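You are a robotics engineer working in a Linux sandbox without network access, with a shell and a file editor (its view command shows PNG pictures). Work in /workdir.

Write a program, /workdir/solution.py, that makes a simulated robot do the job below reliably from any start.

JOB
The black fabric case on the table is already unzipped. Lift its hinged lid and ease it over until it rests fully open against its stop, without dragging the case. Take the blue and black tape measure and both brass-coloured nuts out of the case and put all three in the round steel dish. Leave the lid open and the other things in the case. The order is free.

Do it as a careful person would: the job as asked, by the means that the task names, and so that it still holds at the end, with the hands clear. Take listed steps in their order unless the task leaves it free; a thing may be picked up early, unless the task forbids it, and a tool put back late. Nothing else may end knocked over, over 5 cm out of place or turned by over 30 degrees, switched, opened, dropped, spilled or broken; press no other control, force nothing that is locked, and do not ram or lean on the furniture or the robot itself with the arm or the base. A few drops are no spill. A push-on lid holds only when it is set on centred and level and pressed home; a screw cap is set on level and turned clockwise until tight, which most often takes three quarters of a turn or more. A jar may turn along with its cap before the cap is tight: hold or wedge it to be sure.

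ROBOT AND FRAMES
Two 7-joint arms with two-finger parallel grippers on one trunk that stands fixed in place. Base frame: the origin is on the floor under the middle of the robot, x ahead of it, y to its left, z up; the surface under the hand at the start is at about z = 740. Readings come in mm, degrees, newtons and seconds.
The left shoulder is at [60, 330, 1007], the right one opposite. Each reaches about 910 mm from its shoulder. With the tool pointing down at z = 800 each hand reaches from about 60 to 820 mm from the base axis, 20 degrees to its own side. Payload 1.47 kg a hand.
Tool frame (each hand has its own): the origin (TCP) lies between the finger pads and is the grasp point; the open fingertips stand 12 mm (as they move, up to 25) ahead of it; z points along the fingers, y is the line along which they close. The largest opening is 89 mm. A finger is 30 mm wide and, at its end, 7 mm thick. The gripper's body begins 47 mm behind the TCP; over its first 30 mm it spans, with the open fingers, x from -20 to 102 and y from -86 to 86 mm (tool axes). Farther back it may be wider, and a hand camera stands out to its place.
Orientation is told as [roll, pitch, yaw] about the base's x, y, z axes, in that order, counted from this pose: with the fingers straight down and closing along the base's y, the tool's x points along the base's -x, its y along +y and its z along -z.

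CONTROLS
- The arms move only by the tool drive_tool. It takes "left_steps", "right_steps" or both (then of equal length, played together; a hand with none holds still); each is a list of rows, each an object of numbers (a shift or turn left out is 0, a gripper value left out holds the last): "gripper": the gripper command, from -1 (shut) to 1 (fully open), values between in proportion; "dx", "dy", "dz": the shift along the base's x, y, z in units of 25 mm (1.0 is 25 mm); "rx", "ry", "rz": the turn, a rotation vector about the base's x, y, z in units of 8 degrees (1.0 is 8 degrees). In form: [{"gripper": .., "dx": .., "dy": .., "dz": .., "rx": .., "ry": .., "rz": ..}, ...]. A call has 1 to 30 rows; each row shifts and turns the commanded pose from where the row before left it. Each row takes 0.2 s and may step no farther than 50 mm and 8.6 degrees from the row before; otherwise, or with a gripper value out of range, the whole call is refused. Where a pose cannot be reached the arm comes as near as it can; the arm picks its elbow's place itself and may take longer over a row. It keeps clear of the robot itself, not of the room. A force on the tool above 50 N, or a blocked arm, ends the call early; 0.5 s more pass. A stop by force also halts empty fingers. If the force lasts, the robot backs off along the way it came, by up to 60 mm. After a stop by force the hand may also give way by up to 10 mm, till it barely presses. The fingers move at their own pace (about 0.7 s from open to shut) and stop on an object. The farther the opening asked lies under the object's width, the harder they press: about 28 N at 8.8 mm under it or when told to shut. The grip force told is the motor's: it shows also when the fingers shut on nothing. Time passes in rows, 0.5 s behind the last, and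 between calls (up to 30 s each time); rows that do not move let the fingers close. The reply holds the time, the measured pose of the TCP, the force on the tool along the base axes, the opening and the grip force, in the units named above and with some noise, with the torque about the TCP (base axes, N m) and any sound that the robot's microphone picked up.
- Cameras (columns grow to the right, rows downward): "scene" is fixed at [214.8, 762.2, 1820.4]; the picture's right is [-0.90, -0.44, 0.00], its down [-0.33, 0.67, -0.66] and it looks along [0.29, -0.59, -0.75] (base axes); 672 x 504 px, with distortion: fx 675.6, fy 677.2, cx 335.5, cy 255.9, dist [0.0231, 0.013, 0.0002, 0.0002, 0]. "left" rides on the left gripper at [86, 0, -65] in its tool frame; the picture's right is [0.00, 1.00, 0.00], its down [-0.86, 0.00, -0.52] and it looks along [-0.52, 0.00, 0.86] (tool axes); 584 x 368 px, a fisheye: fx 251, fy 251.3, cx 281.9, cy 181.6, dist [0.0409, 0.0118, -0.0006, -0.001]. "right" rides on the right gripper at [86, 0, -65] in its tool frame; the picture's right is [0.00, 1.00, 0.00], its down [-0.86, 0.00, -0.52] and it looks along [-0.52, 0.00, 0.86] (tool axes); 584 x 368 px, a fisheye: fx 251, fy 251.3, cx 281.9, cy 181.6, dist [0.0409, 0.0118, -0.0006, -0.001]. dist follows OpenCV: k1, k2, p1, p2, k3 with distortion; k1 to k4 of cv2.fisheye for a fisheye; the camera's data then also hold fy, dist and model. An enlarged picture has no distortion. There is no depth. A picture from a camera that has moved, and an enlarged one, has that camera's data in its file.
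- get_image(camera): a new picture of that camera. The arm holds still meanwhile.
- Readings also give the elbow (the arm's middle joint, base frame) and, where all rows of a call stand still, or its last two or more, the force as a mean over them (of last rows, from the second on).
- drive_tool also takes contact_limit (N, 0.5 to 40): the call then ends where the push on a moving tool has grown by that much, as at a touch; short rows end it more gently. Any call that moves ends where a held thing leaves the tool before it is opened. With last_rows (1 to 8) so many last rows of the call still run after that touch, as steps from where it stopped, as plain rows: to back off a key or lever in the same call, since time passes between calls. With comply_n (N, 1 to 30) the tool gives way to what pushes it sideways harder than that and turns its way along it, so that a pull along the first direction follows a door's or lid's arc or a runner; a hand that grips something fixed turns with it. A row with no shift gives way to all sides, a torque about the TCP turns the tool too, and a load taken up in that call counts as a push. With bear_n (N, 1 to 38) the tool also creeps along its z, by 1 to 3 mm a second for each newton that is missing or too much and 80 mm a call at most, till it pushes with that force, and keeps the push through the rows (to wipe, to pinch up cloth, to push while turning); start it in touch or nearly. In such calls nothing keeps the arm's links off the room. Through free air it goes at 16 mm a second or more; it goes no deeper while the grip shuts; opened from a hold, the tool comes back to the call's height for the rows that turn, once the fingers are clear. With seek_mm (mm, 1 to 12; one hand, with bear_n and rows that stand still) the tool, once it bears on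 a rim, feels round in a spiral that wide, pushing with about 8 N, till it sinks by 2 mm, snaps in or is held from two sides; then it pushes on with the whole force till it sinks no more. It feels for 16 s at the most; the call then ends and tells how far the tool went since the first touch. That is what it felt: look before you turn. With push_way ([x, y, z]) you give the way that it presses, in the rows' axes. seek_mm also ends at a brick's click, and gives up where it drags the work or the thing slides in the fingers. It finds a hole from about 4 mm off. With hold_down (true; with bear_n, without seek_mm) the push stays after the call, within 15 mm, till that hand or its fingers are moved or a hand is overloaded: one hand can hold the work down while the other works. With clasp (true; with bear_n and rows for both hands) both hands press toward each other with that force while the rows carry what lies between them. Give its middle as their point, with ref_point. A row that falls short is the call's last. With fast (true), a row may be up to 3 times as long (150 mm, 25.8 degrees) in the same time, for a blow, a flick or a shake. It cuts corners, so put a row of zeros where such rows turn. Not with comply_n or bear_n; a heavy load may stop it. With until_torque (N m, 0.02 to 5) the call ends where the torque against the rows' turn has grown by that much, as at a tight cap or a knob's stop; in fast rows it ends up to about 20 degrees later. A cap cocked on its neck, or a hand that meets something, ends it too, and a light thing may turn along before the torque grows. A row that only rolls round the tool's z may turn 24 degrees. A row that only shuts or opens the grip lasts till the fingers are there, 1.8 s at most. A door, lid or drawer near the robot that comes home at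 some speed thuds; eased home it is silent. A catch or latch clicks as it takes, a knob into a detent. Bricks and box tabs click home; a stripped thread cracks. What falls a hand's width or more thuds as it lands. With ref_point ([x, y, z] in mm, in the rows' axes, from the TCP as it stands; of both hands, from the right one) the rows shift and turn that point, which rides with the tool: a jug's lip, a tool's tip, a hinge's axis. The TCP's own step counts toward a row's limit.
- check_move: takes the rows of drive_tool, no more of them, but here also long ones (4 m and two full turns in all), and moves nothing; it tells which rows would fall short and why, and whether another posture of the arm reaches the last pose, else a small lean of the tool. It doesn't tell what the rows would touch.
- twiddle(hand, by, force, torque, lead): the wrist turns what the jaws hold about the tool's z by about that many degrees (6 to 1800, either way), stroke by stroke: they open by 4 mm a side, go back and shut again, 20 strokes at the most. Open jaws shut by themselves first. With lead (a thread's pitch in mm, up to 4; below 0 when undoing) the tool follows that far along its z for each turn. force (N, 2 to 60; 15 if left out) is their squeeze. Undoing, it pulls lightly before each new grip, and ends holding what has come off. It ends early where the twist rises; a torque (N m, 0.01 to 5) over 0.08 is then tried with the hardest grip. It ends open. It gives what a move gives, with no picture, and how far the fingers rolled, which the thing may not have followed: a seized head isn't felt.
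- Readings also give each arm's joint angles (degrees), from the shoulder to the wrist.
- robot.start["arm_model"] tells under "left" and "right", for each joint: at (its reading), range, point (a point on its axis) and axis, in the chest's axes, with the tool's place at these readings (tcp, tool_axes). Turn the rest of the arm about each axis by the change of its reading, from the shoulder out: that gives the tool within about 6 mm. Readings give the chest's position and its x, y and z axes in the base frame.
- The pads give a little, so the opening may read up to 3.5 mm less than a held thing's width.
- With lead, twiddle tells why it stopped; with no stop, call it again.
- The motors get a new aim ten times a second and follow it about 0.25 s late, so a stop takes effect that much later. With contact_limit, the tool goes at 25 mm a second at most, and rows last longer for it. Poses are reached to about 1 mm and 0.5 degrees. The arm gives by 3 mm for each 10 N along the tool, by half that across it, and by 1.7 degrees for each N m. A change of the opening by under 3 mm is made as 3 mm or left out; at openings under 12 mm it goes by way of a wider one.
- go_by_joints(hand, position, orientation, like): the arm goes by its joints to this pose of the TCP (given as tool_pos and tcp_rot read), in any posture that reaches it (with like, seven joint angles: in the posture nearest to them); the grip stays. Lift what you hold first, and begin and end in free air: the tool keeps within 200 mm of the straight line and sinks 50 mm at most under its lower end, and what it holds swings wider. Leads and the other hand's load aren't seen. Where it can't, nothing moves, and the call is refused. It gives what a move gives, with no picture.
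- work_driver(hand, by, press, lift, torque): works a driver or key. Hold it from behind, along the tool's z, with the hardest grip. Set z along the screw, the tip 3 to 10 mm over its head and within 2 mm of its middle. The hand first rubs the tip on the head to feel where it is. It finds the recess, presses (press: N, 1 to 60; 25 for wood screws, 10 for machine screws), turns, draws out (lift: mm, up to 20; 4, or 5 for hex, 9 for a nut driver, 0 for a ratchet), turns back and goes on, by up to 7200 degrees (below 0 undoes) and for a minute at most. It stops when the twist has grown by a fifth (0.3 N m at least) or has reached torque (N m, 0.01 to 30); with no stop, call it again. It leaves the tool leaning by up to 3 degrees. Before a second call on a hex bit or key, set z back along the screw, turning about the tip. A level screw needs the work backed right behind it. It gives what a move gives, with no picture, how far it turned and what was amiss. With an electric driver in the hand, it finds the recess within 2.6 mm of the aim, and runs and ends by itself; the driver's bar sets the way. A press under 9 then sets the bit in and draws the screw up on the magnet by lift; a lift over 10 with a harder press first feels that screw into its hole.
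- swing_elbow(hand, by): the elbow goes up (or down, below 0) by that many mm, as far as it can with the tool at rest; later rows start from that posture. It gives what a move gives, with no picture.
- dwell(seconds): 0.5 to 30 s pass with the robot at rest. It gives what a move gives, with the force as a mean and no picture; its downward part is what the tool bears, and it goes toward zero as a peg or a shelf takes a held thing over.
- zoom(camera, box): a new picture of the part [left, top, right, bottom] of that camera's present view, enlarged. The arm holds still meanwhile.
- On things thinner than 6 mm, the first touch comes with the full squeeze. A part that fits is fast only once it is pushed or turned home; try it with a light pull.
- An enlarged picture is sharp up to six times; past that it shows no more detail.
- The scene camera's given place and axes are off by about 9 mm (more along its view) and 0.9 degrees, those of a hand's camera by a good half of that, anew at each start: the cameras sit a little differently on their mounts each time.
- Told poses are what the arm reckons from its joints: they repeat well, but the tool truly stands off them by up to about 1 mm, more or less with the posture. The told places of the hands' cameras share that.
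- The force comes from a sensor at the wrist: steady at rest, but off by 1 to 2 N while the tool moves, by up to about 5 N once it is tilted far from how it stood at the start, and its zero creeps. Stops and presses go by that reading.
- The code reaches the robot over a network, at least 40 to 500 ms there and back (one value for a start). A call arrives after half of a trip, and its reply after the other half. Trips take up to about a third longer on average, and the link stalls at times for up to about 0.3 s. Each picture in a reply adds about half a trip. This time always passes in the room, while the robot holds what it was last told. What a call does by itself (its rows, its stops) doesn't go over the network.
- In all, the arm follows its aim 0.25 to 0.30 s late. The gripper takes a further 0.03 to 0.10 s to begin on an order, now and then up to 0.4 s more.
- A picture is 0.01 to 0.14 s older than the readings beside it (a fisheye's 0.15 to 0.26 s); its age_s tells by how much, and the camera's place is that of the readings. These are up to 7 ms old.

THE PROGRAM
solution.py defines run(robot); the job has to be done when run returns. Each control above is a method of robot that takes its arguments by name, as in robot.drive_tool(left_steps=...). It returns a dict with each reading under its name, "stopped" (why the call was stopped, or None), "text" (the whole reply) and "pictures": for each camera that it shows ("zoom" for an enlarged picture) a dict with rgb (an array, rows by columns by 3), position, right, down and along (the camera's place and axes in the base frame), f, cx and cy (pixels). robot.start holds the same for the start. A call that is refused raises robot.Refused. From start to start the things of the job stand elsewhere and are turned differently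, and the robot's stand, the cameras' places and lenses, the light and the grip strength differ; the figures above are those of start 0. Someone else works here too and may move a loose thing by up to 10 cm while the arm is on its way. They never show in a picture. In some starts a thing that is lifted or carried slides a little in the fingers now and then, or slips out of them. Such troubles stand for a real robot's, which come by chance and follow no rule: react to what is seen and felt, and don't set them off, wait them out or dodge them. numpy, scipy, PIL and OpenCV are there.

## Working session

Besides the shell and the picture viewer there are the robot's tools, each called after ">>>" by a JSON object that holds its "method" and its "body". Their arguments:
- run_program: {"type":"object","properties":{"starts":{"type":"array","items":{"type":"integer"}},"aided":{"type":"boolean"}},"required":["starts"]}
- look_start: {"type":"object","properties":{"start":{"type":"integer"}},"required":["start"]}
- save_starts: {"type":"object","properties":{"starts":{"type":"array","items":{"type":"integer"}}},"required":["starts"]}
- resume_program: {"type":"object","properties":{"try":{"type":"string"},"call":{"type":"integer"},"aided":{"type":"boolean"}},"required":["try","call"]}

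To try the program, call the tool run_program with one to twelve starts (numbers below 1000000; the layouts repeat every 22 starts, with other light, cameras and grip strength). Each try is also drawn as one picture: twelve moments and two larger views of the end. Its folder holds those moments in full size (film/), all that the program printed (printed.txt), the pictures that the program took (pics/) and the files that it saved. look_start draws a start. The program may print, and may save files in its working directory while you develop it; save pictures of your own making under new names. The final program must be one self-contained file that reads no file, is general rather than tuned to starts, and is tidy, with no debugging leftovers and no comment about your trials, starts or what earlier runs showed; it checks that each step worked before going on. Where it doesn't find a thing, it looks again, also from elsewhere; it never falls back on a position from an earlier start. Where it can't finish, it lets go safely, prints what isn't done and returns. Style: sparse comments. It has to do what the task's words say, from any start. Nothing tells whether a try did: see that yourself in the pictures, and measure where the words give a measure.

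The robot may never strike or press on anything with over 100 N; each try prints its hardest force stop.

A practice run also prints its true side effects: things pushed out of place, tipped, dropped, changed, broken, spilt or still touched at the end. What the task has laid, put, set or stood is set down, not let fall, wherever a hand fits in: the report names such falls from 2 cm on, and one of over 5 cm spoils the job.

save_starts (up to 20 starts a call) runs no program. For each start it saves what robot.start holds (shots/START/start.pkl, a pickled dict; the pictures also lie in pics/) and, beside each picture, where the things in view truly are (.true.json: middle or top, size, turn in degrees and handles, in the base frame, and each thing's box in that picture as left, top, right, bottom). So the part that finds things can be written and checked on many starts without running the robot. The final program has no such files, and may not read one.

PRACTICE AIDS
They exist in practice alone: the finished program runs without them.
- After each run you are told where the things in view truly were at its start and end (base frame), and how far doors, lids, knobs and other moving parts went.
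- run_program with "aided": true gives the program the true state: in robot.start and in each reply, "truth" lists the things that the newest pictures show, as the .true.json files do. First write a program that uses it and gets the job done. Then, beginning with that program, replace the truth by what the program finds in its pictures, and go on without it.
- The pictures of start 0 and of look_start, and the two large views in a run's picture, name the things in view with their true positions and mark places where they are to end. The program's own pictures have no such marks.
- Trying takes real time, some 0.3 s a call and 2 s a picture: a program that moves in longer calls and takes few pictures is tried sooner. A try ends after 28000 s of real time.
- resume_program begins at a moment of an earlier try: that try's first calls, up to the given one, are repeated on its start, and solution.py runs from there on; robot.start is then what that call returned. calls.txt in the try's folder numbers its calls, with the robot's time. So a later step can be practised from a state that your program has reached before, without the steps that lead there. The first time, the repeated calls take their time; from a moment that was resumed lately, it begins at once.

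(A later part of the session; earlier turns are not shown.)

```bash
cd /workdir/dev; wc -l src/*; cat build.sh; cat src/1_shapes.py src/2_camera.py
```

```text
  287 src/1_shapes.py
  212 src/2_camera.py
   92 src/2_find.py
  164 src/2_things.py
  172 src/3_hand.py
  249 src/4_plan.py
  459 src/5_job.py
 1635 total
#!/bin/bash
cd /workdir/dev
python3 - "$@" <<'P'
import sys
parts=[open(f'src/{n}.py').read().strip('\n') for n in ('1_shapes','2_camera','2_find','2_things','3_hand','4_plan','5_job')]
s='\n\n\n'.join(parts)+'\n'
for extra in sys.argv[1:]: s+=open(extra).read()
open('../solution.py','w').write(s); compile(s,'solution.py','exec'); print(len(s.split('\n')),'lines')
P
"""Open the zip case and move the tape measure and both brass nuts into the steel dish.

Lengths are in mm, angles in degrees, places in the robot's base frame.
"""
from contextlib import contextmanager, suppress
from dataclasses import astuple, dataclass, replace
from functools import cache
from itertools import chain, islice, product

import cv2
import numpy as np
from scipy.spatial.transform import Rotation

TABLE = 740.0
UP = np.array([0.0, 0.0, 1.0])
WORK_AREA = np.array([550.0, 0.0, TABLE])
TOOL_DOWN = np.diag([-1.0, 1.0, -1.0])
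CAMERA_ON_TOOL = np.array([86.0, 0.0, -65.0])
FULL_OPENING = 89.0


class Trouble(Exception):
    """A step has not worked."""


class Slip(Trouble):
    """The held thing has left the fingers."""

    def __init__(self, kind):
        super().__init__(f"the {kind} slipped out of the fingers")
        self.kind = kind


# ---------------------------------------------------------------- geometry

def unit(v):
    return v / np.maximum(np.linalg.norm(v, axis=-1, keepdims=True), 1e-9)


def level(angle):
    return np.array([np.cos(np.radians(angle)), np.sin(np.radians(angle)), 0.0])


def azimuth(v):
    return np.degrees(np.arctan2(v[1], v[0]))


def wrap(angle):
    return (angle + 180.0) % 360.0 - 180.0


def apart(a, b):
    """Horizontal distance."""
    return np.linalg.norm((np.asarray(a)[..., :2] - np.asarray(b)[..., :2]), axis=-1)


def at_height(p, z):
    return np.array([p[0], p[1], z], float)


def spin(rotvec):
    return cv2.Rodrigues(np.radians(np.asarray(rotvec, float)))[0]


def attitude(heading, lean=0.0, towards=0.0):
    """Tool axes with the camera on the side `heading` and the fingers leaning `towards` an azimuth."""
    return spin(lean * level(towards - 90)) @ spin((heading - 180) * UP) @ TOOL_DOWN


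def swing_and_heading(axes):
    pivot = np.cross(-UP, axes[:, 2])
    swing = unit(pivot) * np.degrees(np.arctan2(np.linalg.norm(pivot), -axes[2, 2]))
    return swing, azimuth(spin(-swing) @ axes[:, 0])


def circle(radius, count):
    a = np.linspace(0, 2 * np.pi, count, endpoint=False)
    return radius * np.c_[np.cos(a), np.sin(a), np.zeros(count)]


def rounded_rectangle(half, radius, per_corner=5):
    quarter = np.linspace(0, 90, per_corner)
    signs = ((1, 1), (-1, 1), (-1, -1), (1, -1))
    return np.array([np.r_[np.multiply(sign, np.subtract(half, radius)), 0] + radius * level(90 * k + a)
                     for k, sign in enumerate(signs) for a in quarter])


def box_distance(points, half, radius=0.0):
    q = np.abs(points) - np.asarray(half) + np.asarray(radius)[..., None]
    return np.linalg.norm(np.maximum(q, 0), axis=-1) + np.minimum(q.max(axis=-1), 0) - radius


def extruded(across, along):
    return box_distance(np.stack([across, along], -1) + 1e3, (1e3, 1e3))


def first_of(candidates):
    return next(filter(None, candidates), None)


def lattice(*ranges):
    return np.array(list(product(*ranges)), float)


# ---------------------------------------------------------------- the things

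@dataclass
class Case:
    """Tray and lid; `yaw` is the way of the hinge's axis, about which the lid opens by `angle`."""
    x: float
    y: float
    yaw: float
    angle: float

    HALF = (139.0, 88.0)
    CORNER = 31.5
    RIM, FLOOR, WALL = 27.5, 3.0, 7.0
    HINGE = np.array([0.0, -93.0, 29.0])
    LID_MIDDLE, LID_EDGE, LID_INNER, LID_OUTER = 91.5, 180.0, 1.5, 14.0
    STOP = 170.0

    @property
    def origin(self):
        return np.array([self.x, self.y, TABLE])

    @property
    def axes(self):
        return spin(self.yaw * UP)

    @property
    def hinge(self):
        return self.origin + self.axes @ self.HINGE

    @property
    def lid_axes(self):
        """Columns: along the hinge, towards the free edge, out of the lid's outer face."""
        return self.axes @ spin([self.angle, 0, 0])

    def bodies(self):
        """Corner points of the tray and of the lid."""
        ring = rounded_rectangle(self.HALF, self.CORNER)
        tray = np.vstack([ring, ring + self.RIM * UP])
        lid = np.vstack([ring + [0, self.LID_MIDDLE, h] for h in (self.LID_INNER, self.LID_OUTER)])
        return [self.origin + tray @ self.axes.T, self.hinge + lid @ self.lid_axes.T]

    def outside(self, points):
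        """Horizontal distance from the tray's outer wall, negative within it."""
        return box_distance(((points - self.origin) @ self.axes)[..., :2], self.HALF, self.CORNER)

    def distance(self, points):
        wall = extruded(np.abs(self.outside(points) + self.WALL / 2) - self.WALL / 2, points[..., 2] - TABLE - self.RIM)
        q = (points - self.hinge) @ self.lid_axes - [0, self.LID_MIDDLE, (self.LID_INNER + self.LID_OUTER) / 2]
        lid = extruded(box_distance(q[..., :2], self.HALF, self.CORNER),
                       np.abs(q[..., 2]) - (self.LID_OUTER - self.LID_INNER) / 2)
        return np.minimum(wall, lid)

    def hides(self, thing, eye):
        return self.distance(np.linspace(thing.points(), eye, 50)[1:]).min() < 0

    def lid_surface(self, p):
        """Height of the open lid's inner face at p, or None beside the lid."""
        normal = self.lid_axes[:, 2]
        if normal[2] > -0.9:
            return None
        q = p + UP * (self.LID_INNER - (p - self.hinge) @ normal) / normal[2]
        inside = box_distance(((q - self.hinge) @ self.lid_axes)[:2] - [0, self.LID_MIDDLE], self.HALF, self.CORNER) < 0
        return q[2] if inside else None


@dataclass
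class Dish:
    x: float
    y: float

    RIM_RADIUS, FLOOR_RADIUS, RIM, FLOOR = 74.0, 61.0, 41.5, 13.5

    @property
    def origin(self):
        return np.array([self.x, self.y, TABLE])

    def bodies(self):
        return [self.origin + np.vstack([circle(self.RIM_RADIUS, 48) + self.RIM * UP, circle(self.FLOOR_RADIUS + 1, 48)])]

    def holds(self, thing):
        return apart(thing.centre, self.origin) < self.FLOOR_RADIUS and thing.bottom < TABLE + self.FLOOR + 15

    def distance(self, points, from_within=False):
        """Distance from the wall; from within, all that lies beyond the wall counts as solid."""
        z = points[..., 2] - TABLE
        inwards = np.interp(z, [self.FLOOR, self.RIM], [self.FLOOR_RADIUS, self.RIM_RADIUS - 3]) - apart(points, self.origin)
        return extruded(inwards if from_within else np.abs(inwards + 2) - 2, z - self.RIM - 1)


@dataclass(eq=False)
class Thing:
    """A nut or the tape measure; `axes` are the tape's front, its top and its label's normal, or end in a nut's bore."""
    kind: str
    centre: np.ndarray
    axes: np.ndarray

    HALVES = {"tape": np.array([36.0, 33.5, 16.0]), "nut": np.array([11.5, 11.5, 5.5])}
    ROUNDING = {"tape": (32.0, 5.0), "nut": (11.5, 11.5)}

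    @property
    def half(self):
        return self.HALVES[self.kind]

    @property
    def on_edge(self):
        return abs(self.axes[2, 2]) < 0.7

    @property
    def bottom(self):
        return self.points()[:, 2].min()

    def points(self):
        upper, lower = (rounded_rectangle(self.half[:2], radius, 4) for radius in self.ROUNDING[self.kind])
        corners = np.vstack([upper[:8], lower[8:]])
        ring = np.linspace(corners, np.roll(corners, 1, axis=0), 4 if self.kind == "tape" else 1, endpoint=False).reshape(-1, 3)
        return self.centre + np.vstack([ring + s * self.half[2] * UP for s in (-1, 0, 1)]) @ self.axes.T

    def distance(self, points):
        q = (points - self.centre) @ self.axes
        radius = np.where(q[..., 1] > 0, *self.ROUNDING[self.kind])
        return extruded(box_distance(q[..., :2], self.half[:2], radius), np.abs(q[..., 2]) - self.half[2])


def floor_height(p, case, dish):
    """Height of what a thing would lie on at p."""
    if dish and apart(p, dish.origin) < Dish.RIM_RADIUS - 5:
        return TABLE + Dish.FLOOR
    if case.outside(p) < 0:
        return TABLE + Case.FLOOR
    return case.lid_surface(p) or TABLE


def clearance(points, obstacles):
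    return np.min([o.distance(points).min(axis=-1) for o in obstacles], axis=0)


# ---------------------------------------------------------------- the gripper, in tool axes

def link_angle(opening):
    return np.arccos((opening / 2 - 9) / 55)


def fingertip(opening):
    """How far the fingertips stand ahead of the TCP."""
    return 55 * np.sin(link_angle(opening)) - 29.9


def finger_bodies(opening):
    """Corner points of the pad, its plate and the bar behind it, for both fingers."""
    y, z = opening / 2, fingertip(opening) - 2.0
    pad = lattice((-13.7, 13.7), (y - 0.4, y + 3), (z - 37, z))
    plate = lattice((-15.7, 15.7), (y + 0.7, y + 6.8), (z - 37, z))
    bar = lattice((-8, 8), (y + 4, y + 13.5), (z - 37, z - 9.3))
    return [part * [1, side, 1] for side in (-1, 1) for part in (pad, plate, bar)]


def knuckle(opening):
    a = link_angle(opening) - np.radians(25.5)
    return 35 + 57 * np.cos(a), 57 * np.sin(a) - 91


def gripper_bodies(opening):
    """What the hand's own camera sees of the gripper."""
    y, z = opening / 2, fingertip(opening)
    out, back = knuckle(opening)
    links = np.vstack([lattice((-16, 16), (y, y + 25), (z - 40,)), lattice((-10, 10), (y + 6, y + 22), (z - 33,)),
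                       lattice((-12, 12), (out + 8,), (back + 6,)), lattice((-16, 16), (8, out), (back - 12,))])
    return finger_bodies(opening) + [links, links * [1, -1, 1], lattice((-30, 27), (-50, 50), (-75, -47))]


@cache
def gripper_points(opening):
    y, z = opening / 2, fingertip(opening)
    links = np.linspace((y + 17, z - 45), knuckle(opening), 4)
    side = np.vstack([
        lattice((-16, -8, 0, 8, 16), (y, y + 7), z - np.array([0, 8, 16, 26, 39])),
        lattice((-8, 8), (y + 13.5,), z - np.array([8, 16, 26, 39])),
        [(x, *link) for x in (-7, 7) for link in links],
        lattice((-25, 0, 25), (8, 30, 50), (-47, -80)),
        lattice((-55,), (17,), (-80, -120)),
        lattice((-38, 0, 38), (45,), (-150, -200)),
        [(94, 13, -62), (109, 13, -85), (75, 13, -75)]])
    return np.vstack([side, side * [1, -1, 1]])
# ---------------------------------------------------------------- pictures

WOOD = np.array([1.08, 1.0, 0.895])


class View:
    """A picture with the camera that took it; `mount` corrects the told place and axes, `tint` the colours."""

    def __init__(self, picture, mount=np.zeros(6), tint=1.0):
        told = np.c_[picture["right"], picture["down"], picture["along"]]
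        self.place, self.axes = picture["position"] + told @ mount[:3], told @ spin(mount[3:])
        self.focal = np.array([picture["f"], picture.get("fy", picture["f"])])
        self.centre = np.array([picture["cx"], picture["cy"]])
        self.rgb = (picture["rgb"] / tint).astype(np.float32)
        self.grey = self.rgb.mean(axis=2)
        self.usable = np.ones(self.grey.shape, np.uint8)
        self.angles, k = np.linspace(0, 1.5, 600), np.r_[picture.get("dist", ()), np.zeros(5)]
        if picture.get("model") == "fisheye":
            self.radii = self.angles * np.polyval([*k[3::-1], 1], self.angles ** 2)
            height, width = self.grey.shape
            self.usable = cv2.circle(0 * self.usable, (width // 2, height // 2), int(0.48 * width), 1, -1)
        else:
            self.radii = np.tan(self.angles) * np.polyval([*np.abs(k[[4, 1]]), k[0], 1], np.tan(self.angles) ** 2)

    def warmth(self):
        """High on wood, low on steel and on dark things."""
        return np.maximum(1.6 * self.rgb[..., 0] - self.rgb[..., 2], 0)

    def yellowness(self):
        r, g, b = cv2.split(cv2.GaussianBlur(self.rgb, (0, 0), 0.8))
        return (np.minimum(r, g) - b) / (np.maximum(r, g) + 12)

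    def blueness(self):
        r, g, b = cv2.split(cv2.GaussianBlur(self.rgb, (0, 0), 0.6))
        return (b - np.maximum(r, 0.9 * g)) / (b + 25)

    def cast(self):
        """The colour cast, judged by the table's wood."""
        pixels = self.project(lattice(np.arange(300, 1000, 10), np.arange(-500, 501, 10), (TABLE,)))
        colours = sample(self.rgb, pixels[self.sees(pixels)])
        colours = colours[(colours.max(axis=1) < 250) & (colours[:, 1] > 0.65 * np.percentile(self.grey, 85))]
        if len(colours) < 50:
            return np.ones(3)
        return np.clip(np.median(colours / colours[:, 1:2], axis=0) / WOOD, 0.88, 1.12)

    def project(self, points):
        q = (points - self.place) @ self.axes
        radius = np.interp(np.arctan2(np.linalg.norm(q[..., :2], axis=-1), q[..., 2]), self.angles, self.radii)
        return self.centre + self.focal * unit(q[..., :2]) * radius[..., None]

    def rays(self, pixels):
        q = (pixels - self.centre) / self.focal
        angle = np.interp(np.linalg.norm(q, axis=-1), self.radii, self.angles)[..., None]
        return np.concatenate([unit(q) * np.sin(angle), np.cos(angle)], -1) @ self.axes.T

    def at_height(self, pixels, z):
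        rays = self.rays(pixels)
        return self.place + rays * ((z - self.place[2]) / np.minimum(rays[..., 2:], -1e-3))

    def sees(self, pixels):
        return sample(self.usable.astype(np.float32), pixels) > 0.99

    def hull(self, body):
        """The corners of a convex body that make its outline, in order."""
        return cv2.convexHull(self.flatten(body, body.mean(axis=0)).astype(np.float32), returnPoints=False).ravel()

    def flatten(self, points, towards):
        """A projection that keeps straight lines straight."""
        along = unit(towards - self.place)
        right = unit(np.cross(self.axes[:, 1], along))
        q = (points - self.place) @ np.c_[right, np.cross(along, right), along]
        return q[:, :2] / np.maximum(q[:, 2:], 1.0)

    def covers(self, body, points):
        corners = self.flatten(body[self.hull(body)], body.mean(axis=0))
        sides, to = np.roll(corners, -1, axis=0) - corners, self.flatten(points, body.mean(axis=0))[:, None] - corners
        return (sides[:, 0] * to[..., 1] - sides[:, 1] * to[..., 0] > 0).all(axis=1)

    def paint(self, bodies, margin=0):
        mask = np.zeros_like(self.usable)
        for body in bodies:
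            corners = body[self.hull(body)]
            border = np.linspace(corners, np.roll(corners, -1, axis=0), 6, axis=1).reshape(-1, 3)
            cv2.fillPoly(mask, [np.round(self.project(border)).astype(np.int32)], 1)
        return cv2.dilate(mask, np.ones((2 * margin + 1, 2 * margin + 1), np.uint8))

    def outline(self, bodies, spacing=4.0):
        """The bodies' joint outline as weights of their corners, with its outward normals in the picture."""
        corners = np.vstack(bodies)
        weights, normals, first = [], [], 0
        for body in bodies:
            a = first + self.hull(body)
            b = np.roll(a, -1)
            first += len(body)
            run = np.r_[0, np.cumsum(np.linalg.norm(self.project(corners[b]) - self.project(corners[a]), axis=1))]
            share, side = np.modf(np.interp(np.arange(0, run[-1], spacing), run, np.arange(len(run))))
            a, b = a[side.astype(int)], b[side.astype(int)]
            mix = np.eye(len(corners))[a] * (1 - share[:, None]) + np.eye(len(corners))[b] * share[:, None]
            points = mix @ corners
            tangents = unit(self.project(points + 0.1 * unit(corners[b] - corners[a])) - self.project(points))
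            shown = np.ones(len(points), bool)
            for other in bodies:
                if other is not body:
                    shown &= ~self.covers(other, points)
            weights.append(mix[shown])
            normals.append(tangents[shown, ::-1] * [1, -1])
        return np.vstack(weights), np.vstack(normals)


def ground_plan(middle, reach, cell):
    """A square grid of places about the middle, at its height."""
    steps = np.arange(-reach, reach + cell / 2, cell)
    return (middle + lattice(steps, steps, (0,))).reshape(len(steps), len(steps), 3)


def sample(image, pixels):
    flat = pixels.reshape(-1, 2).astype(np.float32)
    rows = np.resize(flat, (len(flat) // 1000 + 1, 1000, 2))
    values = cv2.remap(image, rows, None, cv2.INTER_LINEAR).reshape(-1, *image.shape[2:])
    return values[:len(flat)].reshape(*pixels.shape[:-1], *image.shape[2:])


def find_edges(view, image, pixels, normals, reach):
    """Offsets along the normals to where the image steps up, and how clear each step is."""
    offsets = np.arange(-reach - 2, reach + 2.1, 0.5)
    line = pixels[:, None] + offsets[:, None] * normals[:, None]
    along = normals[:, None, ::-1] * [1, -1]
    profile = np.mean([sample(image, line + s * along) for s in (-1.5, 0, 1.5)], axis=0)
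    seen = view.sees(line)
    step = (profile[:, 4:] - profile[:, :-4]) * seen[:, 4:] * seen[:, :-4]
    contrast = step / (profile[:, 4:] + profile[:, :-4] + 20)
    merit = np.sqrt(np.maximum(step * contrast, 0)) * np.exp(-0.5 * (offsets[2:-2] / (reach + 1)) ** 2)
    row, peak = np.arange(len(pixels)), np.argmax(merit[:, 2:-2], axis=1) + 2
    peak += np.argmax(step[row[:, None], peak[:, None] + [-1, 0, 1]], axis=1) - 1
    before, top, after = (step[row, peak + k] for k in (-1, 0, 1))
    fine = np.clip(0.25 * (after - before) / np.maximum(2 * top - before - after, 1e-3), -0.5, 0.5)
    return offsets[peak + 2] + fine, np.clip(contrast[row, peak] / 0.06 - 0.5, 0, 1) * seen[:, len(offsets) // 2]


@dataclass
class Fit:
    """What was found, and how many points of its outline lie on edges, are in sight, and are there in all."""
    found: object
    matched: float
    seen: int
    total: int

    @property
    def support(self):
        return self.matched / max(self.seen, 0.4 * self.total, 20)

    @property
    def evidence(self):
        return 2 * self.matched - self.seen


def fit_outline(shape, guess, spread, views, image_of, reaches, slack=1.0):
    """Fits the bodies shape(parameters) to the pictures' edges; each picture may be off by `slack` pixels."""
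    count = len(guess)
    guess = parameters = np.r_[guess, np.zeros(2 * len(views))]
    spread = np.r_[spread, np.full(2 * len(views), slack)]
    images = [image_of(view) for view in views]

    def projected(p, weights):
        corners = np.vstack(shape(p[:count]))
        return [view.project(w @ corners) + shift for view, w, shift in zip(views, weights, p[count:].reshape(-1, 2))]

    for reach in reaches:
        weights, normals = zip(*(view.outline(shape(parameters[:count])) for view in views))
        pixels = projected(parameters, weights)
        found = [find_edges(*each, reach) for each in zip(views, images, pixels, normals)]
        offsets, clear = (np.concatenate(part) for part in zip(*found))
        slopes = np.array([((np.vstack(projected(parameters + nudge, weights)) - np.vstack(pixels)) * np.vstack(normals)).sum(axis=1)
                           for nudge in np.diag(spread / 100)]).T * 100
        step = np.zeros(len(guess))
        for scale in np.array([1.0, 0.5, 0.3, 0.3]) * max(reach, 2.5):
            trusted = slopes.T * 0.1 * clear / (1 + ((slopes @ step - offsets) / scale) ** 2)
            step = np.linalg.solve(trusted @ slopes + np.eye(len(guess)), trusted @ offsets + (guess - parameters) / spread)
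        parameters = parameters + step * spread
    seen = sum(view.sees(p).sum() for view, p in zip(views, pixels))
    return Fit(parameters[:count], (clear * (np.abs(slopes @ step - offsets) < 1.5)).sum(), seen, len(clear))


class HandCamera:
    """Learns how a hand's camera sits on its mount from where it shows the open fingers."""

    def __init__(self):
        self.mount, self.casts = np.zeros(6), []
        self.brightest, self.poses = 0, []

    def view(self, picture, place, axes, opening):
        if opening > FULL_OPENING - 1 and len(self.poses) < 6:
            self.learn(picture, place, axes, opening)
        view = View(picture, self.mount, np.median(self.casts or [1.0], axis=0))
        view.usable &= 1 - view.paint([place + body @ axes.T for body in gripper_bodies(opening)], 3)
        return view

    def learn(self, picture, place, axes, opening):
        self.casts.append(View(picture).cast())
        self.brightest = np.maximum(self.brightest, picture["rgb"])
        self.poses.append(np.array([picture["position"] - place, picture["right"], picture["down"], picture["along"]]) @ axes)
        pose = dict(zip(("position", "right", "down", "along"), np.mean(self.poses, axis=0)))
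        view = View({**picture, **pose, "rgb": self.brightest})

        def fingers(mount):
            return [view.place + ((body - view.place) @ view.axes - mount[:3]) @ spin(mount[3:]) @ view.axes.T
                    for body in finger_bodies(opening)]

        fit = fit_outline(fingers, np.zeros(6), (4, 4, 7, 0.2, 0.2, 0.5), [view], lambda v: v.grey,
                          (24, 16, 10, 6, 3, 2), slack=0.01)
        if fit.support > 0.4:
            self.mount = fit.found
```

```bash
cd /workdir/dev; cat src/2_find.py
```

```text
# ---------------------------------------------------------------- finding the case and the dish

def peaks(score, count, gap):
    """Indices of the highest values that lie at least `gap` cells apart along the first two axes."""
    score = score.copy()
    for _ in range(count):
        index = np.unravel_index(np.argmax(score), score.shape)
        yield index
        score[tuple(slice(max(i - gap, 0), i + gap + 1) for i in index[:2])] = -np.inf


def fit_case(views, case, spread=(30, 30, 10, 10), slack=1.0):
    def made(p):
        return Case(p[0], p[1], wrap(p[2]), np.clip(p[3], 0, Case.STOP + 5))

    fit = fit_outline(lambda p: made(p).bodies(), astuple(case), spread, views, lambda v: v.grey,
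                      (18, 12, 8, 5, 3, 2), slack)
    return replace(fit, found=made(fit.found))


def guess_cases(views, angles):
    """For each lid angle and either way round, where a case would best be dark inside and light around it."""
    cell, border = 12, 30
    xs, ys, zs = np.arange(200, 1050, cell), np.arange(-600, 601, cell), np.arange(6, 240, cell)
    space = lattice(xs, ys, TABLE + zs)
    darkness, looks = 0, 0
    for view in views:
        pixels = view.project(space)
        light = np.percentile(view.grey[view.usable > 0], 85)
        darkness += view.sees(pixels) * np.clip((0.55 - sample(view.grey, pixels) / light) / 0.15, -1, 1)
        looks += view.sees(pixels)
    darkness = (darkness / np.maximum(looks, 1) ** 0.7).reshape(len(xs), len(ys), len(zs))
    darkness = np.pad(darkness.astype(np.float32).transpose(2, 0, 1), ((0, 0), (border, border), (border, border)))
    inner = lattice(np.linspace(-120, 120, 6), (-70, 0, 70), (0,))
    around = rounded_rectangle(np.add(Case.HALF, 22), Case.CORNER + 22, 3)
    around = np.linspace(around, np.roll(around, 1, axis=0), 3, endpoint=False).reshape(-1, 3)
    yaws, guesses = np.arange(0, 360, 6), []
    for angle in angles:
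        score = np.zeros((len(yaws), len(xs), len(ys)), np.float32)
        for (k, yaw), (points, weight) in product(enumerate(yaws), ((inner, 1), (around, -1))):
            case = Case(0, 0, yaw, angle)
            on_lid = case.hinge + (points + [0, Case.LID_MIDDLE, 8]) @ case.lid_axes.T
            points = np.vstack([case.origin + points @ case.axes.T + 12 * UP, on_lid]) - TABLE * UP
            for i, j, h in np.clip(np.round(points / cell + [border, border, -0.5]).astype(int), 0, None):
                score[k] += darkness[h, i:i + len(xs), j:j + len(ys)] * (weight / len(points))
        for _ in range(2):
            k, i, j = np.unravel_index(np.argmax(score), score.shape)
            guesses.append((score[k, i, j], Case(xs[i], ys[j], yaws[k], angle)))
            score[np.abs(wrap(yaws - yaws[k])) < 60] = -np.inf
    return [case for _, case in sorted(guesses, key=lambda guess: -guess[0])]


def track_case(view, case, angles=()):
    """The best fit near the case's last place; with `angles`, for these lid angles and either way round."""
    shifts = [np.zeros(3)] + list(circle(28, 4) @ case.axes.T)
    stances = list(product((0, 180), angles)) or [(0, case.angle)]
    guesses = [Case(case.x + dx, case.y + dy, wrap(case.yaw + turn), angle)
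               for (dx, dy, _), (turn, angle) in product(shifts, stances)]
    return max((fit_case([view], guess) for guess in guesses), key=lambda fit: fit.evidence)


def search_case(views):
    """The case that fits the views best, judged one view at a time since the cameras do not quite agree."""
    def best(guesses):
        cases = [fit_case(views, guess).found for guess in guesses]
        return max(cases, key=lambda case: sum(fit_case([view], case, (5, 5, 1, 1), 3.0).evidence for view in views))

    rough = best(guess_cases(views, (15, 50, 90, 165)))
    return best([rough] + [replace(rough, yaw=wrap(rough.yaw + turn), angle=angle)
                           for turn, angle in product((0, 180), range(10, 171, 20))])


def fit_dish(view, dish):
    fit = fit_outline(lambda p: Dish(*p).bodies(), astuple(dish), (10, 10), [view], View.warmth, (8, 5, 3, 2), slack=0.01)
    return replace(fit, found=Dish(*fit.found))


def search_dish(view, middle, radius):
    """Places in order of how well the picture's edges follow a rim about them, with that measure."""
    cell = 2.0
    plane = ground_plan(at_height(middle, TABLE + Dish.RIM), radius + 80, cell)
    pixels = view.project(plane)
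    seen = cv2.erode(view.sees(pixels).astype(np.uint8), np.ones((5, 5), np.uint8))
    image = cv2.GaussianBlur(np.log(sample(view.warmth(), pixels) + 15), (0, 0), 1.0)
    slope = np.gradient(image, axis=0) + 1j * np.gradient(image, axis=1)
    edges = seen * slope ** 2 / (np.abs(slope) ** 2 + 0.02 ** 2)
    spokes = lattice(*2 * [np.arange(-40, 41)]).reshape(81, 81, 2) @ [cell, 1j * cell]
    ring = np.exp(-0.5 * ((np.abs(spokes) - Dish.RIM_RADIUS) / 2.0) ** 2)
    kernel = ring * np.exp(2j * np.angle(spokes)) / ring.sum()
    score = cv2.filter2D(edges.real, -1, kernel.real) + cv2.filter2D(edges.imag, -1, kernel.imag)
    score[apart(plane, middle) > radius] = 0
    return [(Dish(*plane[index][:2]), score[index]) for index in peaks(score, 3, 15)]
```

```bash
cd /workdir/dev; cat src/2_things.py src/3_hand.py
```

```text
# ---------------------------------------------------------------- finding the nuts and the tape measure

def blobs(mask, least):
    count, labels, stats, _ = cv2.connectedComponentsWithStats(mask.astype(np.uint8))
    return [np.argwhere(labels == k)[:, ::-1] for k in range(1, count) if stats[k, cv2.CC_STAT_AREA] >= least]


def resting_place(view, pixel, lift, case, dish):
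    """Where the pixel's ray comes within `lift` of what lies under it."""
    place = view.at_height(pixel, TABLE + 12 + lift)
    for _ in range(3):
        place = view.at_height(pixel, floor_height(place, case, dish) + lift)
    return place


def nuts_in(view, case, dish):
    """(nut, whether it shows whole) for each brass patch of a fitting size."""
    yellow, found = view.yellowness(), []
    for pixels in blobs((yellow > 0.21) & (view.usable > 0), 8):
        place = resting_place(view, pixels.mean(axis=0), 5.5, case, dish)
        shade = np.percentile(yellow[pixels[:, 1], pixels[:, 0]], 80)
        distance = np.linalg.norm(place - view.place)
        if not 0.25 < shade < np.interp(distance, (200, 250), (0.58, 0.44)) or distance > 2.8 * view.focal[0]:
            continue
        flat = distance * view.flatten(view.place + distance * view.rays(pixels), place)
        along = (flat - flat.mean(axis=0)) @ np.linalg.svd(flat - flat.mean(axis=0), full_matrices=False)[2][0]
        first_of_pair = along < (along.min() + along.max()) / 2
        for part in (first_of_pair, ~first_of_pair) if 32 < np.ptp(along) < 60 else (np.ones(len(flat), bool),):
            narrow, wide = np.sort(cv2.minAreaRect(flat[part].astype(np.float32))[1]) + distance / view.focal[0]
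            if 10 < wide < 31 and narrow > max(6, 0.3 * wide):
                moments = cv2.moments(cv2.convexHull(pixels[part].astype(np.float32)))
                middle = np.array([moments["m10"], moments["m01"]]) / max(moments["m00"], 1e-6)
                nut = Thing("nut", resting_place(view, middle, 5.5, case, dish), np.eye(3))
                found.append((nut, bool(wide > 18.5 and narrow > 12 and view.sees(view.project(nut.points())).mean() > 0.85)))
    return found


def triangulate(nut, view, candidates, other):
    """The nut where its ray meets that of a candidate in the other view, or None; it may lie on top of something."""
    heights = nut.centre[2] + np.arange(70.0)[:, None]
    line = view.at_height(view.project(nut.centre), heights)
    misses = [apart(line, other.at_height(other.project(seen.centre), heights)) for seen in candidates]
    miss = np.min(misses + [np.full(len(line), np.inf)], axis=0)
    rise = np.argmin(miss + 0.05 * np.arange(len(line)))
    return replace(nut, centre=line[rise * (rise > 8)]) if miss[rise] < 4 else None


def tape_marks():
    """The tape measure's surface as small patches: place, normal times area, the face they lie on, and whether blue."""
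    disc = lattice(np.arange(-25, 26, 5), np.arange(-25, 26, 5), (0,))
    disc = disc[np.linalg.norm(disc, axis=1) < 26]
    beside_label = disc[(np.abs(disc[:, 0]) > 19) | (np.abs(disc[:, 1] + 2) > 11)]
    beside_clip = disc[(np.abs(disc[:, 0]) > 11) | (np.abs(disc[:, 1] + 1) > 21)]
    marks = []
    for side, face in ((1, beside_label), (-1, beside_clip)):
        marks += [(p + 17.6 * side * UP, 25 * side * UP, side, True) for p in face]
        marks += [(26.5 * way + 16.4 * side * UP, 20 * way, side, True) for way in circle(1, 24)]
    for angle, across in product((38, 44.5, 51, 57.5), (-6, -2, 2, 6)):
        marks.append((37 * level(angle) + across * UP, 16 * level(angle), 0, True))
    band = [(33.5 * level(a), level(a)) for a in range(0, 181, 10)]
    band += [(33.5 * level(a) + s * level(a + 90), level(a)) for a, steps in
             ((0, range(-30, 0, 6)), (180, range(6, 31, 6)), (270, range(-30, 31, 6))) for s in steps]
    for (p, way), across in product(band, (-12.5, -6, 0, 6, 12.5)):
        if abs(across) > 10 or not 25 < azimuth(p) < 65:
            marks.append((p + across * UP, 34 * way, 0, False))
    places, areas, sides, blue = map(np.array, zip(*marks))
    return places - [1.5, 0, 0], areas, sides, blue


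class TapeFinder:
    """Fits the tape measure's blue and black parts to pictures by trying many poses and refining the best."""
    PLACES, AREAS, SIDES, BLUE = tape_marks()
    STANCES = np.array([spin([90, 0, 0]), spin([90, 0, 0]) @ spin(90 * UP), spin([90, 0, 0]) @ spin(-90 * UP),
                        np.eye(3), spin([180, 0, 0])])

    def __init__(self, views):
        self.views, self.stereo, self.maps = views, len(views) > 1, []
        self.random = np.random.default_rng(0)
        for view in views:
            blueness = view.blueness()
            blue = np.clip((blueness - 0.14) / 0.12, 0, 1)
            black = np.clip((0.1 - np.abs(blueness + 0.03)) / 0.05, 0, 1) * np.clip((125 - view.grey) / 30, 0, 1)
            self.maps.append((np.dstack([blue, black, np.ones_like(blue)]) * view.usable[..., None]).astype(np.float32))

    def overlap(self, centres, axes, blur):
        """For each pose and patch, the area that shows the right colour and the area in sight."""
        places = centres[:, None] + self.PLACES @ axes.transpose(0, 2, 1)
        shown, area = 0, 0
        for view, colours in zip(self.views, self.maps):
            towards = unit(np.einsum("ni,nij->nj", view.place - centres, axes)[:, None] - self.PLACES)
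            facing = np.maximum((towards * self.AREAS).sum(axis=-1), 0) * (towards[..., 2] * self.SIDES > -0.15)
            blue, black, seen = np.moveaxis(sample(cv2.GaussianBlur(colours, (0, 0), blur), view.project(places)), -1, 0)
            shown, area = shown + facing * np.where(self.BLUE, blue, black), area + facing * seen
        return shown, area

    def refine(self, centres, axes, floor, loose):
        """The best pose near the given ones and how well its colours match; a loose fit may also lean.

        One picture tells no height, so the tape measure is then taken to rest on the floor.
        """
        shape = Thing("tape", np.zeros(3), np.eye(3)).points()
        for size in (8, 6, 4, 3, 2, 1.4, 1, 0.6, 0):
            shown, area = self.overlap(centres, axes, max(size / 4, 0.7))
            gap = np.minimum(centres[:, 2] + (axes[:, 2] @ shape.T).min(axis=1) - floor, 0 if self.stereo else np.inf)
            lean = np.sqrt(np.maximum(1 - np.abs(axes[:, 2]).max(axis=1), 0))
            score = (shown - 0.55 * area) @ np.where(self.BLUE, 1.5, 0.5) / len(self.views)
            score += 30 * axes[:, 2, 1] - 12 * np.abs(gap) - (100 if self.stereo else 400) * lean
            best = np.argsort(-score)[:int(4 + 4 * size)]
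            if size == 0:
                break
            pick = np.r_[best, self.random.choice(best, 900 if self.stereo else 260)]
            noise = self.random.normal(0, size, (len(pick), 6)) * [0.6, 0.6, 0.3, 1, 1, 1.5]
            noise[:, 2:5] *= 2 if self.stereo else loose * (self.random.random((len(pick), 1)) < 0.5)
            noise[:len(best)] = 0
            centres = centres[pick] + noise[:, :3]
            axes = Rotation.from_rotvec(noise[:, 3:], degrees=True).as_matrix() @ axes[pick]
        k = best[0]
        shares = [shown[k, part].sum() / max(area[k, part].sum(), 200) for part in (self.BLUE, ~self.BLUE)]
        return Thing("tape", centres[k] - gap[k] * UP, axes[k]), min(shares)

    def track(self, tape):
        return self.refine(tape.centre[None], tape.axes[None], tape.bottom, False)

    def search(self, near, floor):
        count = 6000 if self.stereo else 1500
        stances = self.STANCES[self.random.choice(5, count, p=(0.4, 0.1, 0.1, 0.2, 0.2))]
        axes = Rotation.from_rotvec(self.random.uniform(0, 2 * np.pi, (count, 1)) * UP).as_matrix() @ stances
        centres = at_height(near, floor) + self.random.normal(0, 14, (count, 3)) * [1, 1, 0]
        centres[:, 2] += np.abs(axes[:, 2]) @ Thing.HALVES["tape"]
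        if self.stereo:
            centres[:, 2] += self.random.uniform(0, Case.RIM, count)
            axes = Rotation.from_rotvec(self.random.normal(0, 15, (count, 3)), degrees=True).as_matrix() @ axes
        return self.refine(centres, axes, floor, True)


def blue_places(view, case, dish):
    """Places that show enough blue for the tape measure, the likeliest first."""
    groups = []
    for pixels in blobs((view.blueness() > 0.26) & (view.usable > 0), 12):
        place = resting_place(view, pixels.mean(axis=0), 40, case, dish)
        area = len(pixels) * (np.linalg.norm(place - view.place) / view.focal[0]) ** 2
        if area < 4000 and np.linalg.norm(place - view.place) < 2.8 * view.focal[0]:
            groups.append((area, place))
    places = []
    for _, place in sorted(groups, key=lambda group: -group[0]):
        close = [(area, other) for area, other in groups if apart(place, other) < 50]
        areas, others = zip(*close)
        if sum(areas) > 150 and all(apart(place, known) > 60 for known in places):
            places.append(np.average(others, axis=0, weights=areas))
    return places


def clutter_around(view, thing, known):
    """A function that tells what share of some places shows neither bare floor nor a known thing."""
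    reach = 80
    plane = ground_plan(at_height(thing.centre, thing.bottom + 3), reach, 1.0)
    pixels = view.project(plane)
    others = cv2.erode(sample(view.usable & (1 - view.paint([thing.points()])), pixels), np.ones((9, 9), np.uint8))
    others &= clearance(plane[:, :, None], known) > 5
    image = cv2.GaussianBlur(np.log(sample(view.grey, pixels) + 20), (0, 0), 1.0)
    near = image[(others > 0) & (apart(plane, thing.centre) < thing.half[0] + 35)]
    odd = np.maximum(np.hypot(*np.gradient(image)) / 0.045, np.abs(image - np.median(np.r_[near, 4.0])) / 0.35)
    taken = cv2.GaussianBlur(np.clip(2 * odd - 1.5, 0, 1) * others, (0, 0), 1.5).astype(np.float32)
    return lambda places: sample(taken, (places - thing.centre)[:, 1::-1] + reach).mean()
# ---------------------------------------------------------------- moving a hand

class Hand:
    REACH = (175.0, 632.0)
    HEADING_RANGE = 140.0

    def __init__(self, robot, side):
        self.robot, self.side = robot, side
        self.sign = 1 if side == "left" else -1
        self.reply = robot.start
        self.shoulder = np.add(robot.start["chest position"], robot.start["arm_model"][side]["point"][0])
        self.camera = HandCamera()
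        self.parked = False
        self.load = self.taken_at = None

    @property
    def place(self):
        return np.array(self.reply[f"{self.side}_tool_pos"], float)

    @property
    def axes(self):
        return Rotation.from_euler("xyz", self.reply[f"{self.side}_tcp_rot"], degrees=True).as_matrix() @ TOOL_DOWN

    @property
    def opening(self):
        return self.reply[f"{self.side}_gripper_width"]

    @property
    def joints(self):
        return self.reply[f"{self.side}_joint angles"]

    @property
    def contorted(self):
        """Whether the wrist, with the fingers pointing down, is flipped or bent near its limit."""
        return not 0 < self.joints[5] < 112

    @property
    def force(self):
        return np.array(self.reply[f"{self.side}_contact_force"], float)

    def load_at(self, place, axes):
        """The load, which is kept in tool axes, as it lies with the tool at this pose."""
        return replace(self.load, centre=place + axes @ self.load.centre, axes=axes @ self.load.axes)

    def outward(self, place):
        return azimuth(place - self.shoulder)

    def stretch(self, place, axes):
        """Least distance of the wrist joint from the shoulder at this pose."""
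        gap = self.shoulder - (place - 247 * axes[:, 2])
        along = gap @ axes[:, 2]
        return np.hypot(np.linalg.norm(gap - along * axes[:, 2]) - 76, along)

    def reaches(self, place, axes):
        twist = wrap(swing_and_heading(axes)[1] - self.outward(place))
        return self.REACH[0] < self.stretch(place, axes) < self.REACH[1] and abs(twist) < self.HEADING_RANGE

    def drive(self, rows, **options):
        """Runs the rows; returns why they were stopped, if they were."""
        self.parked = False
        for first in range(0, len(rows), 30):
            try:
                self.reply = self.robot.drive_tool(**{f"{self.side}_steps": rows[first:first + 30]}, **options)
            except self.robot.Refused as refusal:
                raise Trouble(refusal) from refusal
            if self.load and self.opening < 0.6 * self.load.half[2]:
                lost, self.load = self.load, None
                raise Slip(lost.kind)
            if self.reply["stopped"]:
                return self.reply["stopped"]
        return None

    def follow(self, poses, **options):
        """Goes through the poses (place, axes, opening or None), one a row."""
        rows, place, axes = [], self.place, self.axes
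        for next_place, next_axes, opening in poses:
            step = np.r_[(next_place - place) / 25, Rotation.from_matrix(next_axes @ axes.T).as_rotvec(degrees=True) / 8]
            count = max(1, int(np.ceil(max(np.linalg.norm(step[:3]) / 1.9, np.linalg.norm(step[3:])))))
            row = dict(zip(("dx", "dy", "dz", "rx", "ry", "rz"), map(float, step / count)))
            if opening is not None:
                row["gripper"] = self.command(opening)
            rows += [dict(row) for _ in range(count)]
            place, axes = next_place, next_axes
        return self.drive(rows, **options)

    def move(self, *stops, step=30.0, opening=None, **options):
        """Goes straight from stop (place, axes) to stop, turning the way that the last joint allows."""
        place = self.place
        swing, heading = swing_and_heading(self.axes)
        expected = self.outward(place) + self.sign * self.joints[6]
        state = np.r_[place, swing, expected + wrap(heading - expected)]
        poses = []
        for place, axes in stops:
            swing, heading = swing_and_heading(axes)
            goal = np.r_[place, swing, self.outward(place) + wrap(heading - self.outward(place))]
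            change = goal - state
            rows = max(np.linalg.norm(change[:3]) / step, np.linalg.norm(change[3:]) / min(7.5, step / 3))
            for s in np.linspace(state, goal, max(1, int(np.ceil(rows))) + 1)[1:]:
                poses.append((s[:3], spin(s[3:6]) @ attitude(s[6]), opening))
            state = goal
        return self.follow(poses, **options)

    def shift(self, by, step=20.0, **options):
        return self.move((self.place + by, self.axes), step=step, **options)

    def travel(self, place, axes, height, step=35.0, opening=None):
        """Goes up to the height if below it, across, and down to the pose."""
        for _ in range(2):
            stops = [(place, axes)]
            if apart(self.place, place) > 15 or np.linalg.norm(self.axes - axes) > 0.3:
                if self.place[2] < height - 2:
                    self.move((at_height(self.place, height), self.axes), step=step)
                if place[2] < height - 2:
                    stops.insert(0, (at_height(place, height), axes))
            if self.move(*stops, step=step, opening=opening) or np.linalg.norm(self.force) > 15:
                raise Trouble(f"the {self.side} hand met something on its way")
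            if np.linalg.norm(self.place - place) < 5 and np.linalg.norm(self.axes - axes) < 0.08:
                return
        raise Trouble(f"the {self.side} hand did not get to its place")

    def rise_to(self, height):
        self.shift(max(height - self.place[2], 0) * UP, step=12)

    def lower(self, place, axes):
        """Goes down until it touches; returns how far above the place that was, or None for no touch."""
        touched = (self.move((place + 3 * UP, axes), step=4, contact_limit=4)
                   or self.shift(-10 * UP, step=0.8, contact_limit=2.5))
        return self.place[2] - place[2] if touched else None

    def park(self, height):
        for rise in (320, 345, 370, 395):
            place = at_height(self.shoulder + [270, 140 * self.sign, 0], TABLE + rise)
            self.travel(place, attitude(self.outward(place)), height, opening=FULL_OPENING)
            if self.contorted:
                self.resume_posture()
            if not self.contorted:
                break
        self.parked = True

    def resume_posture(self):
        usual = self.robot.start[f"{self.side}_joint angles"][:6] + [0.0]
        with suppress(self.robot.Refused):
            self.reply = self.robot.go_by_joints(hand=self.side, position=self.place.tolist(),
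                                                 orientation=self.reply[f"{self.side}_tcp_rot"], like=usual)

    @staticmethod
    def command(opening):
        return float(np.clip(2 * opening / FULL_OPENING - 1, -1, 1))

    def grip(self, opening):
        self.drive([{"gripper": self.command(opening)}, {}, {}])

    def take(self, thing):
        between_pads = (thing.centre - self.place) @ self.axes * [1, 0, 1]
        self.load = replace(thing, centre=between_pads, axes=self.axes.T @ thing.axes)
        self.taken_at = self.place, self.axes

    def let_go(self):
        self.load = None
        self.grip(self.opening + 10)
        self.shift(85 * UP, step=15)

    def rest(self):
        self.drive([{}])

    def look(self):
        self.rest()
        picture = self.robot.get_image(camera=self.side)["pictures"][self.side]
        view = self.camera.view(picture, self.place, self.axes, self.opening)
        if self.load:
            view.usable &= 1 - view.paint([self.load_at(self.place, self.axes).points()], 10)
        return view
```

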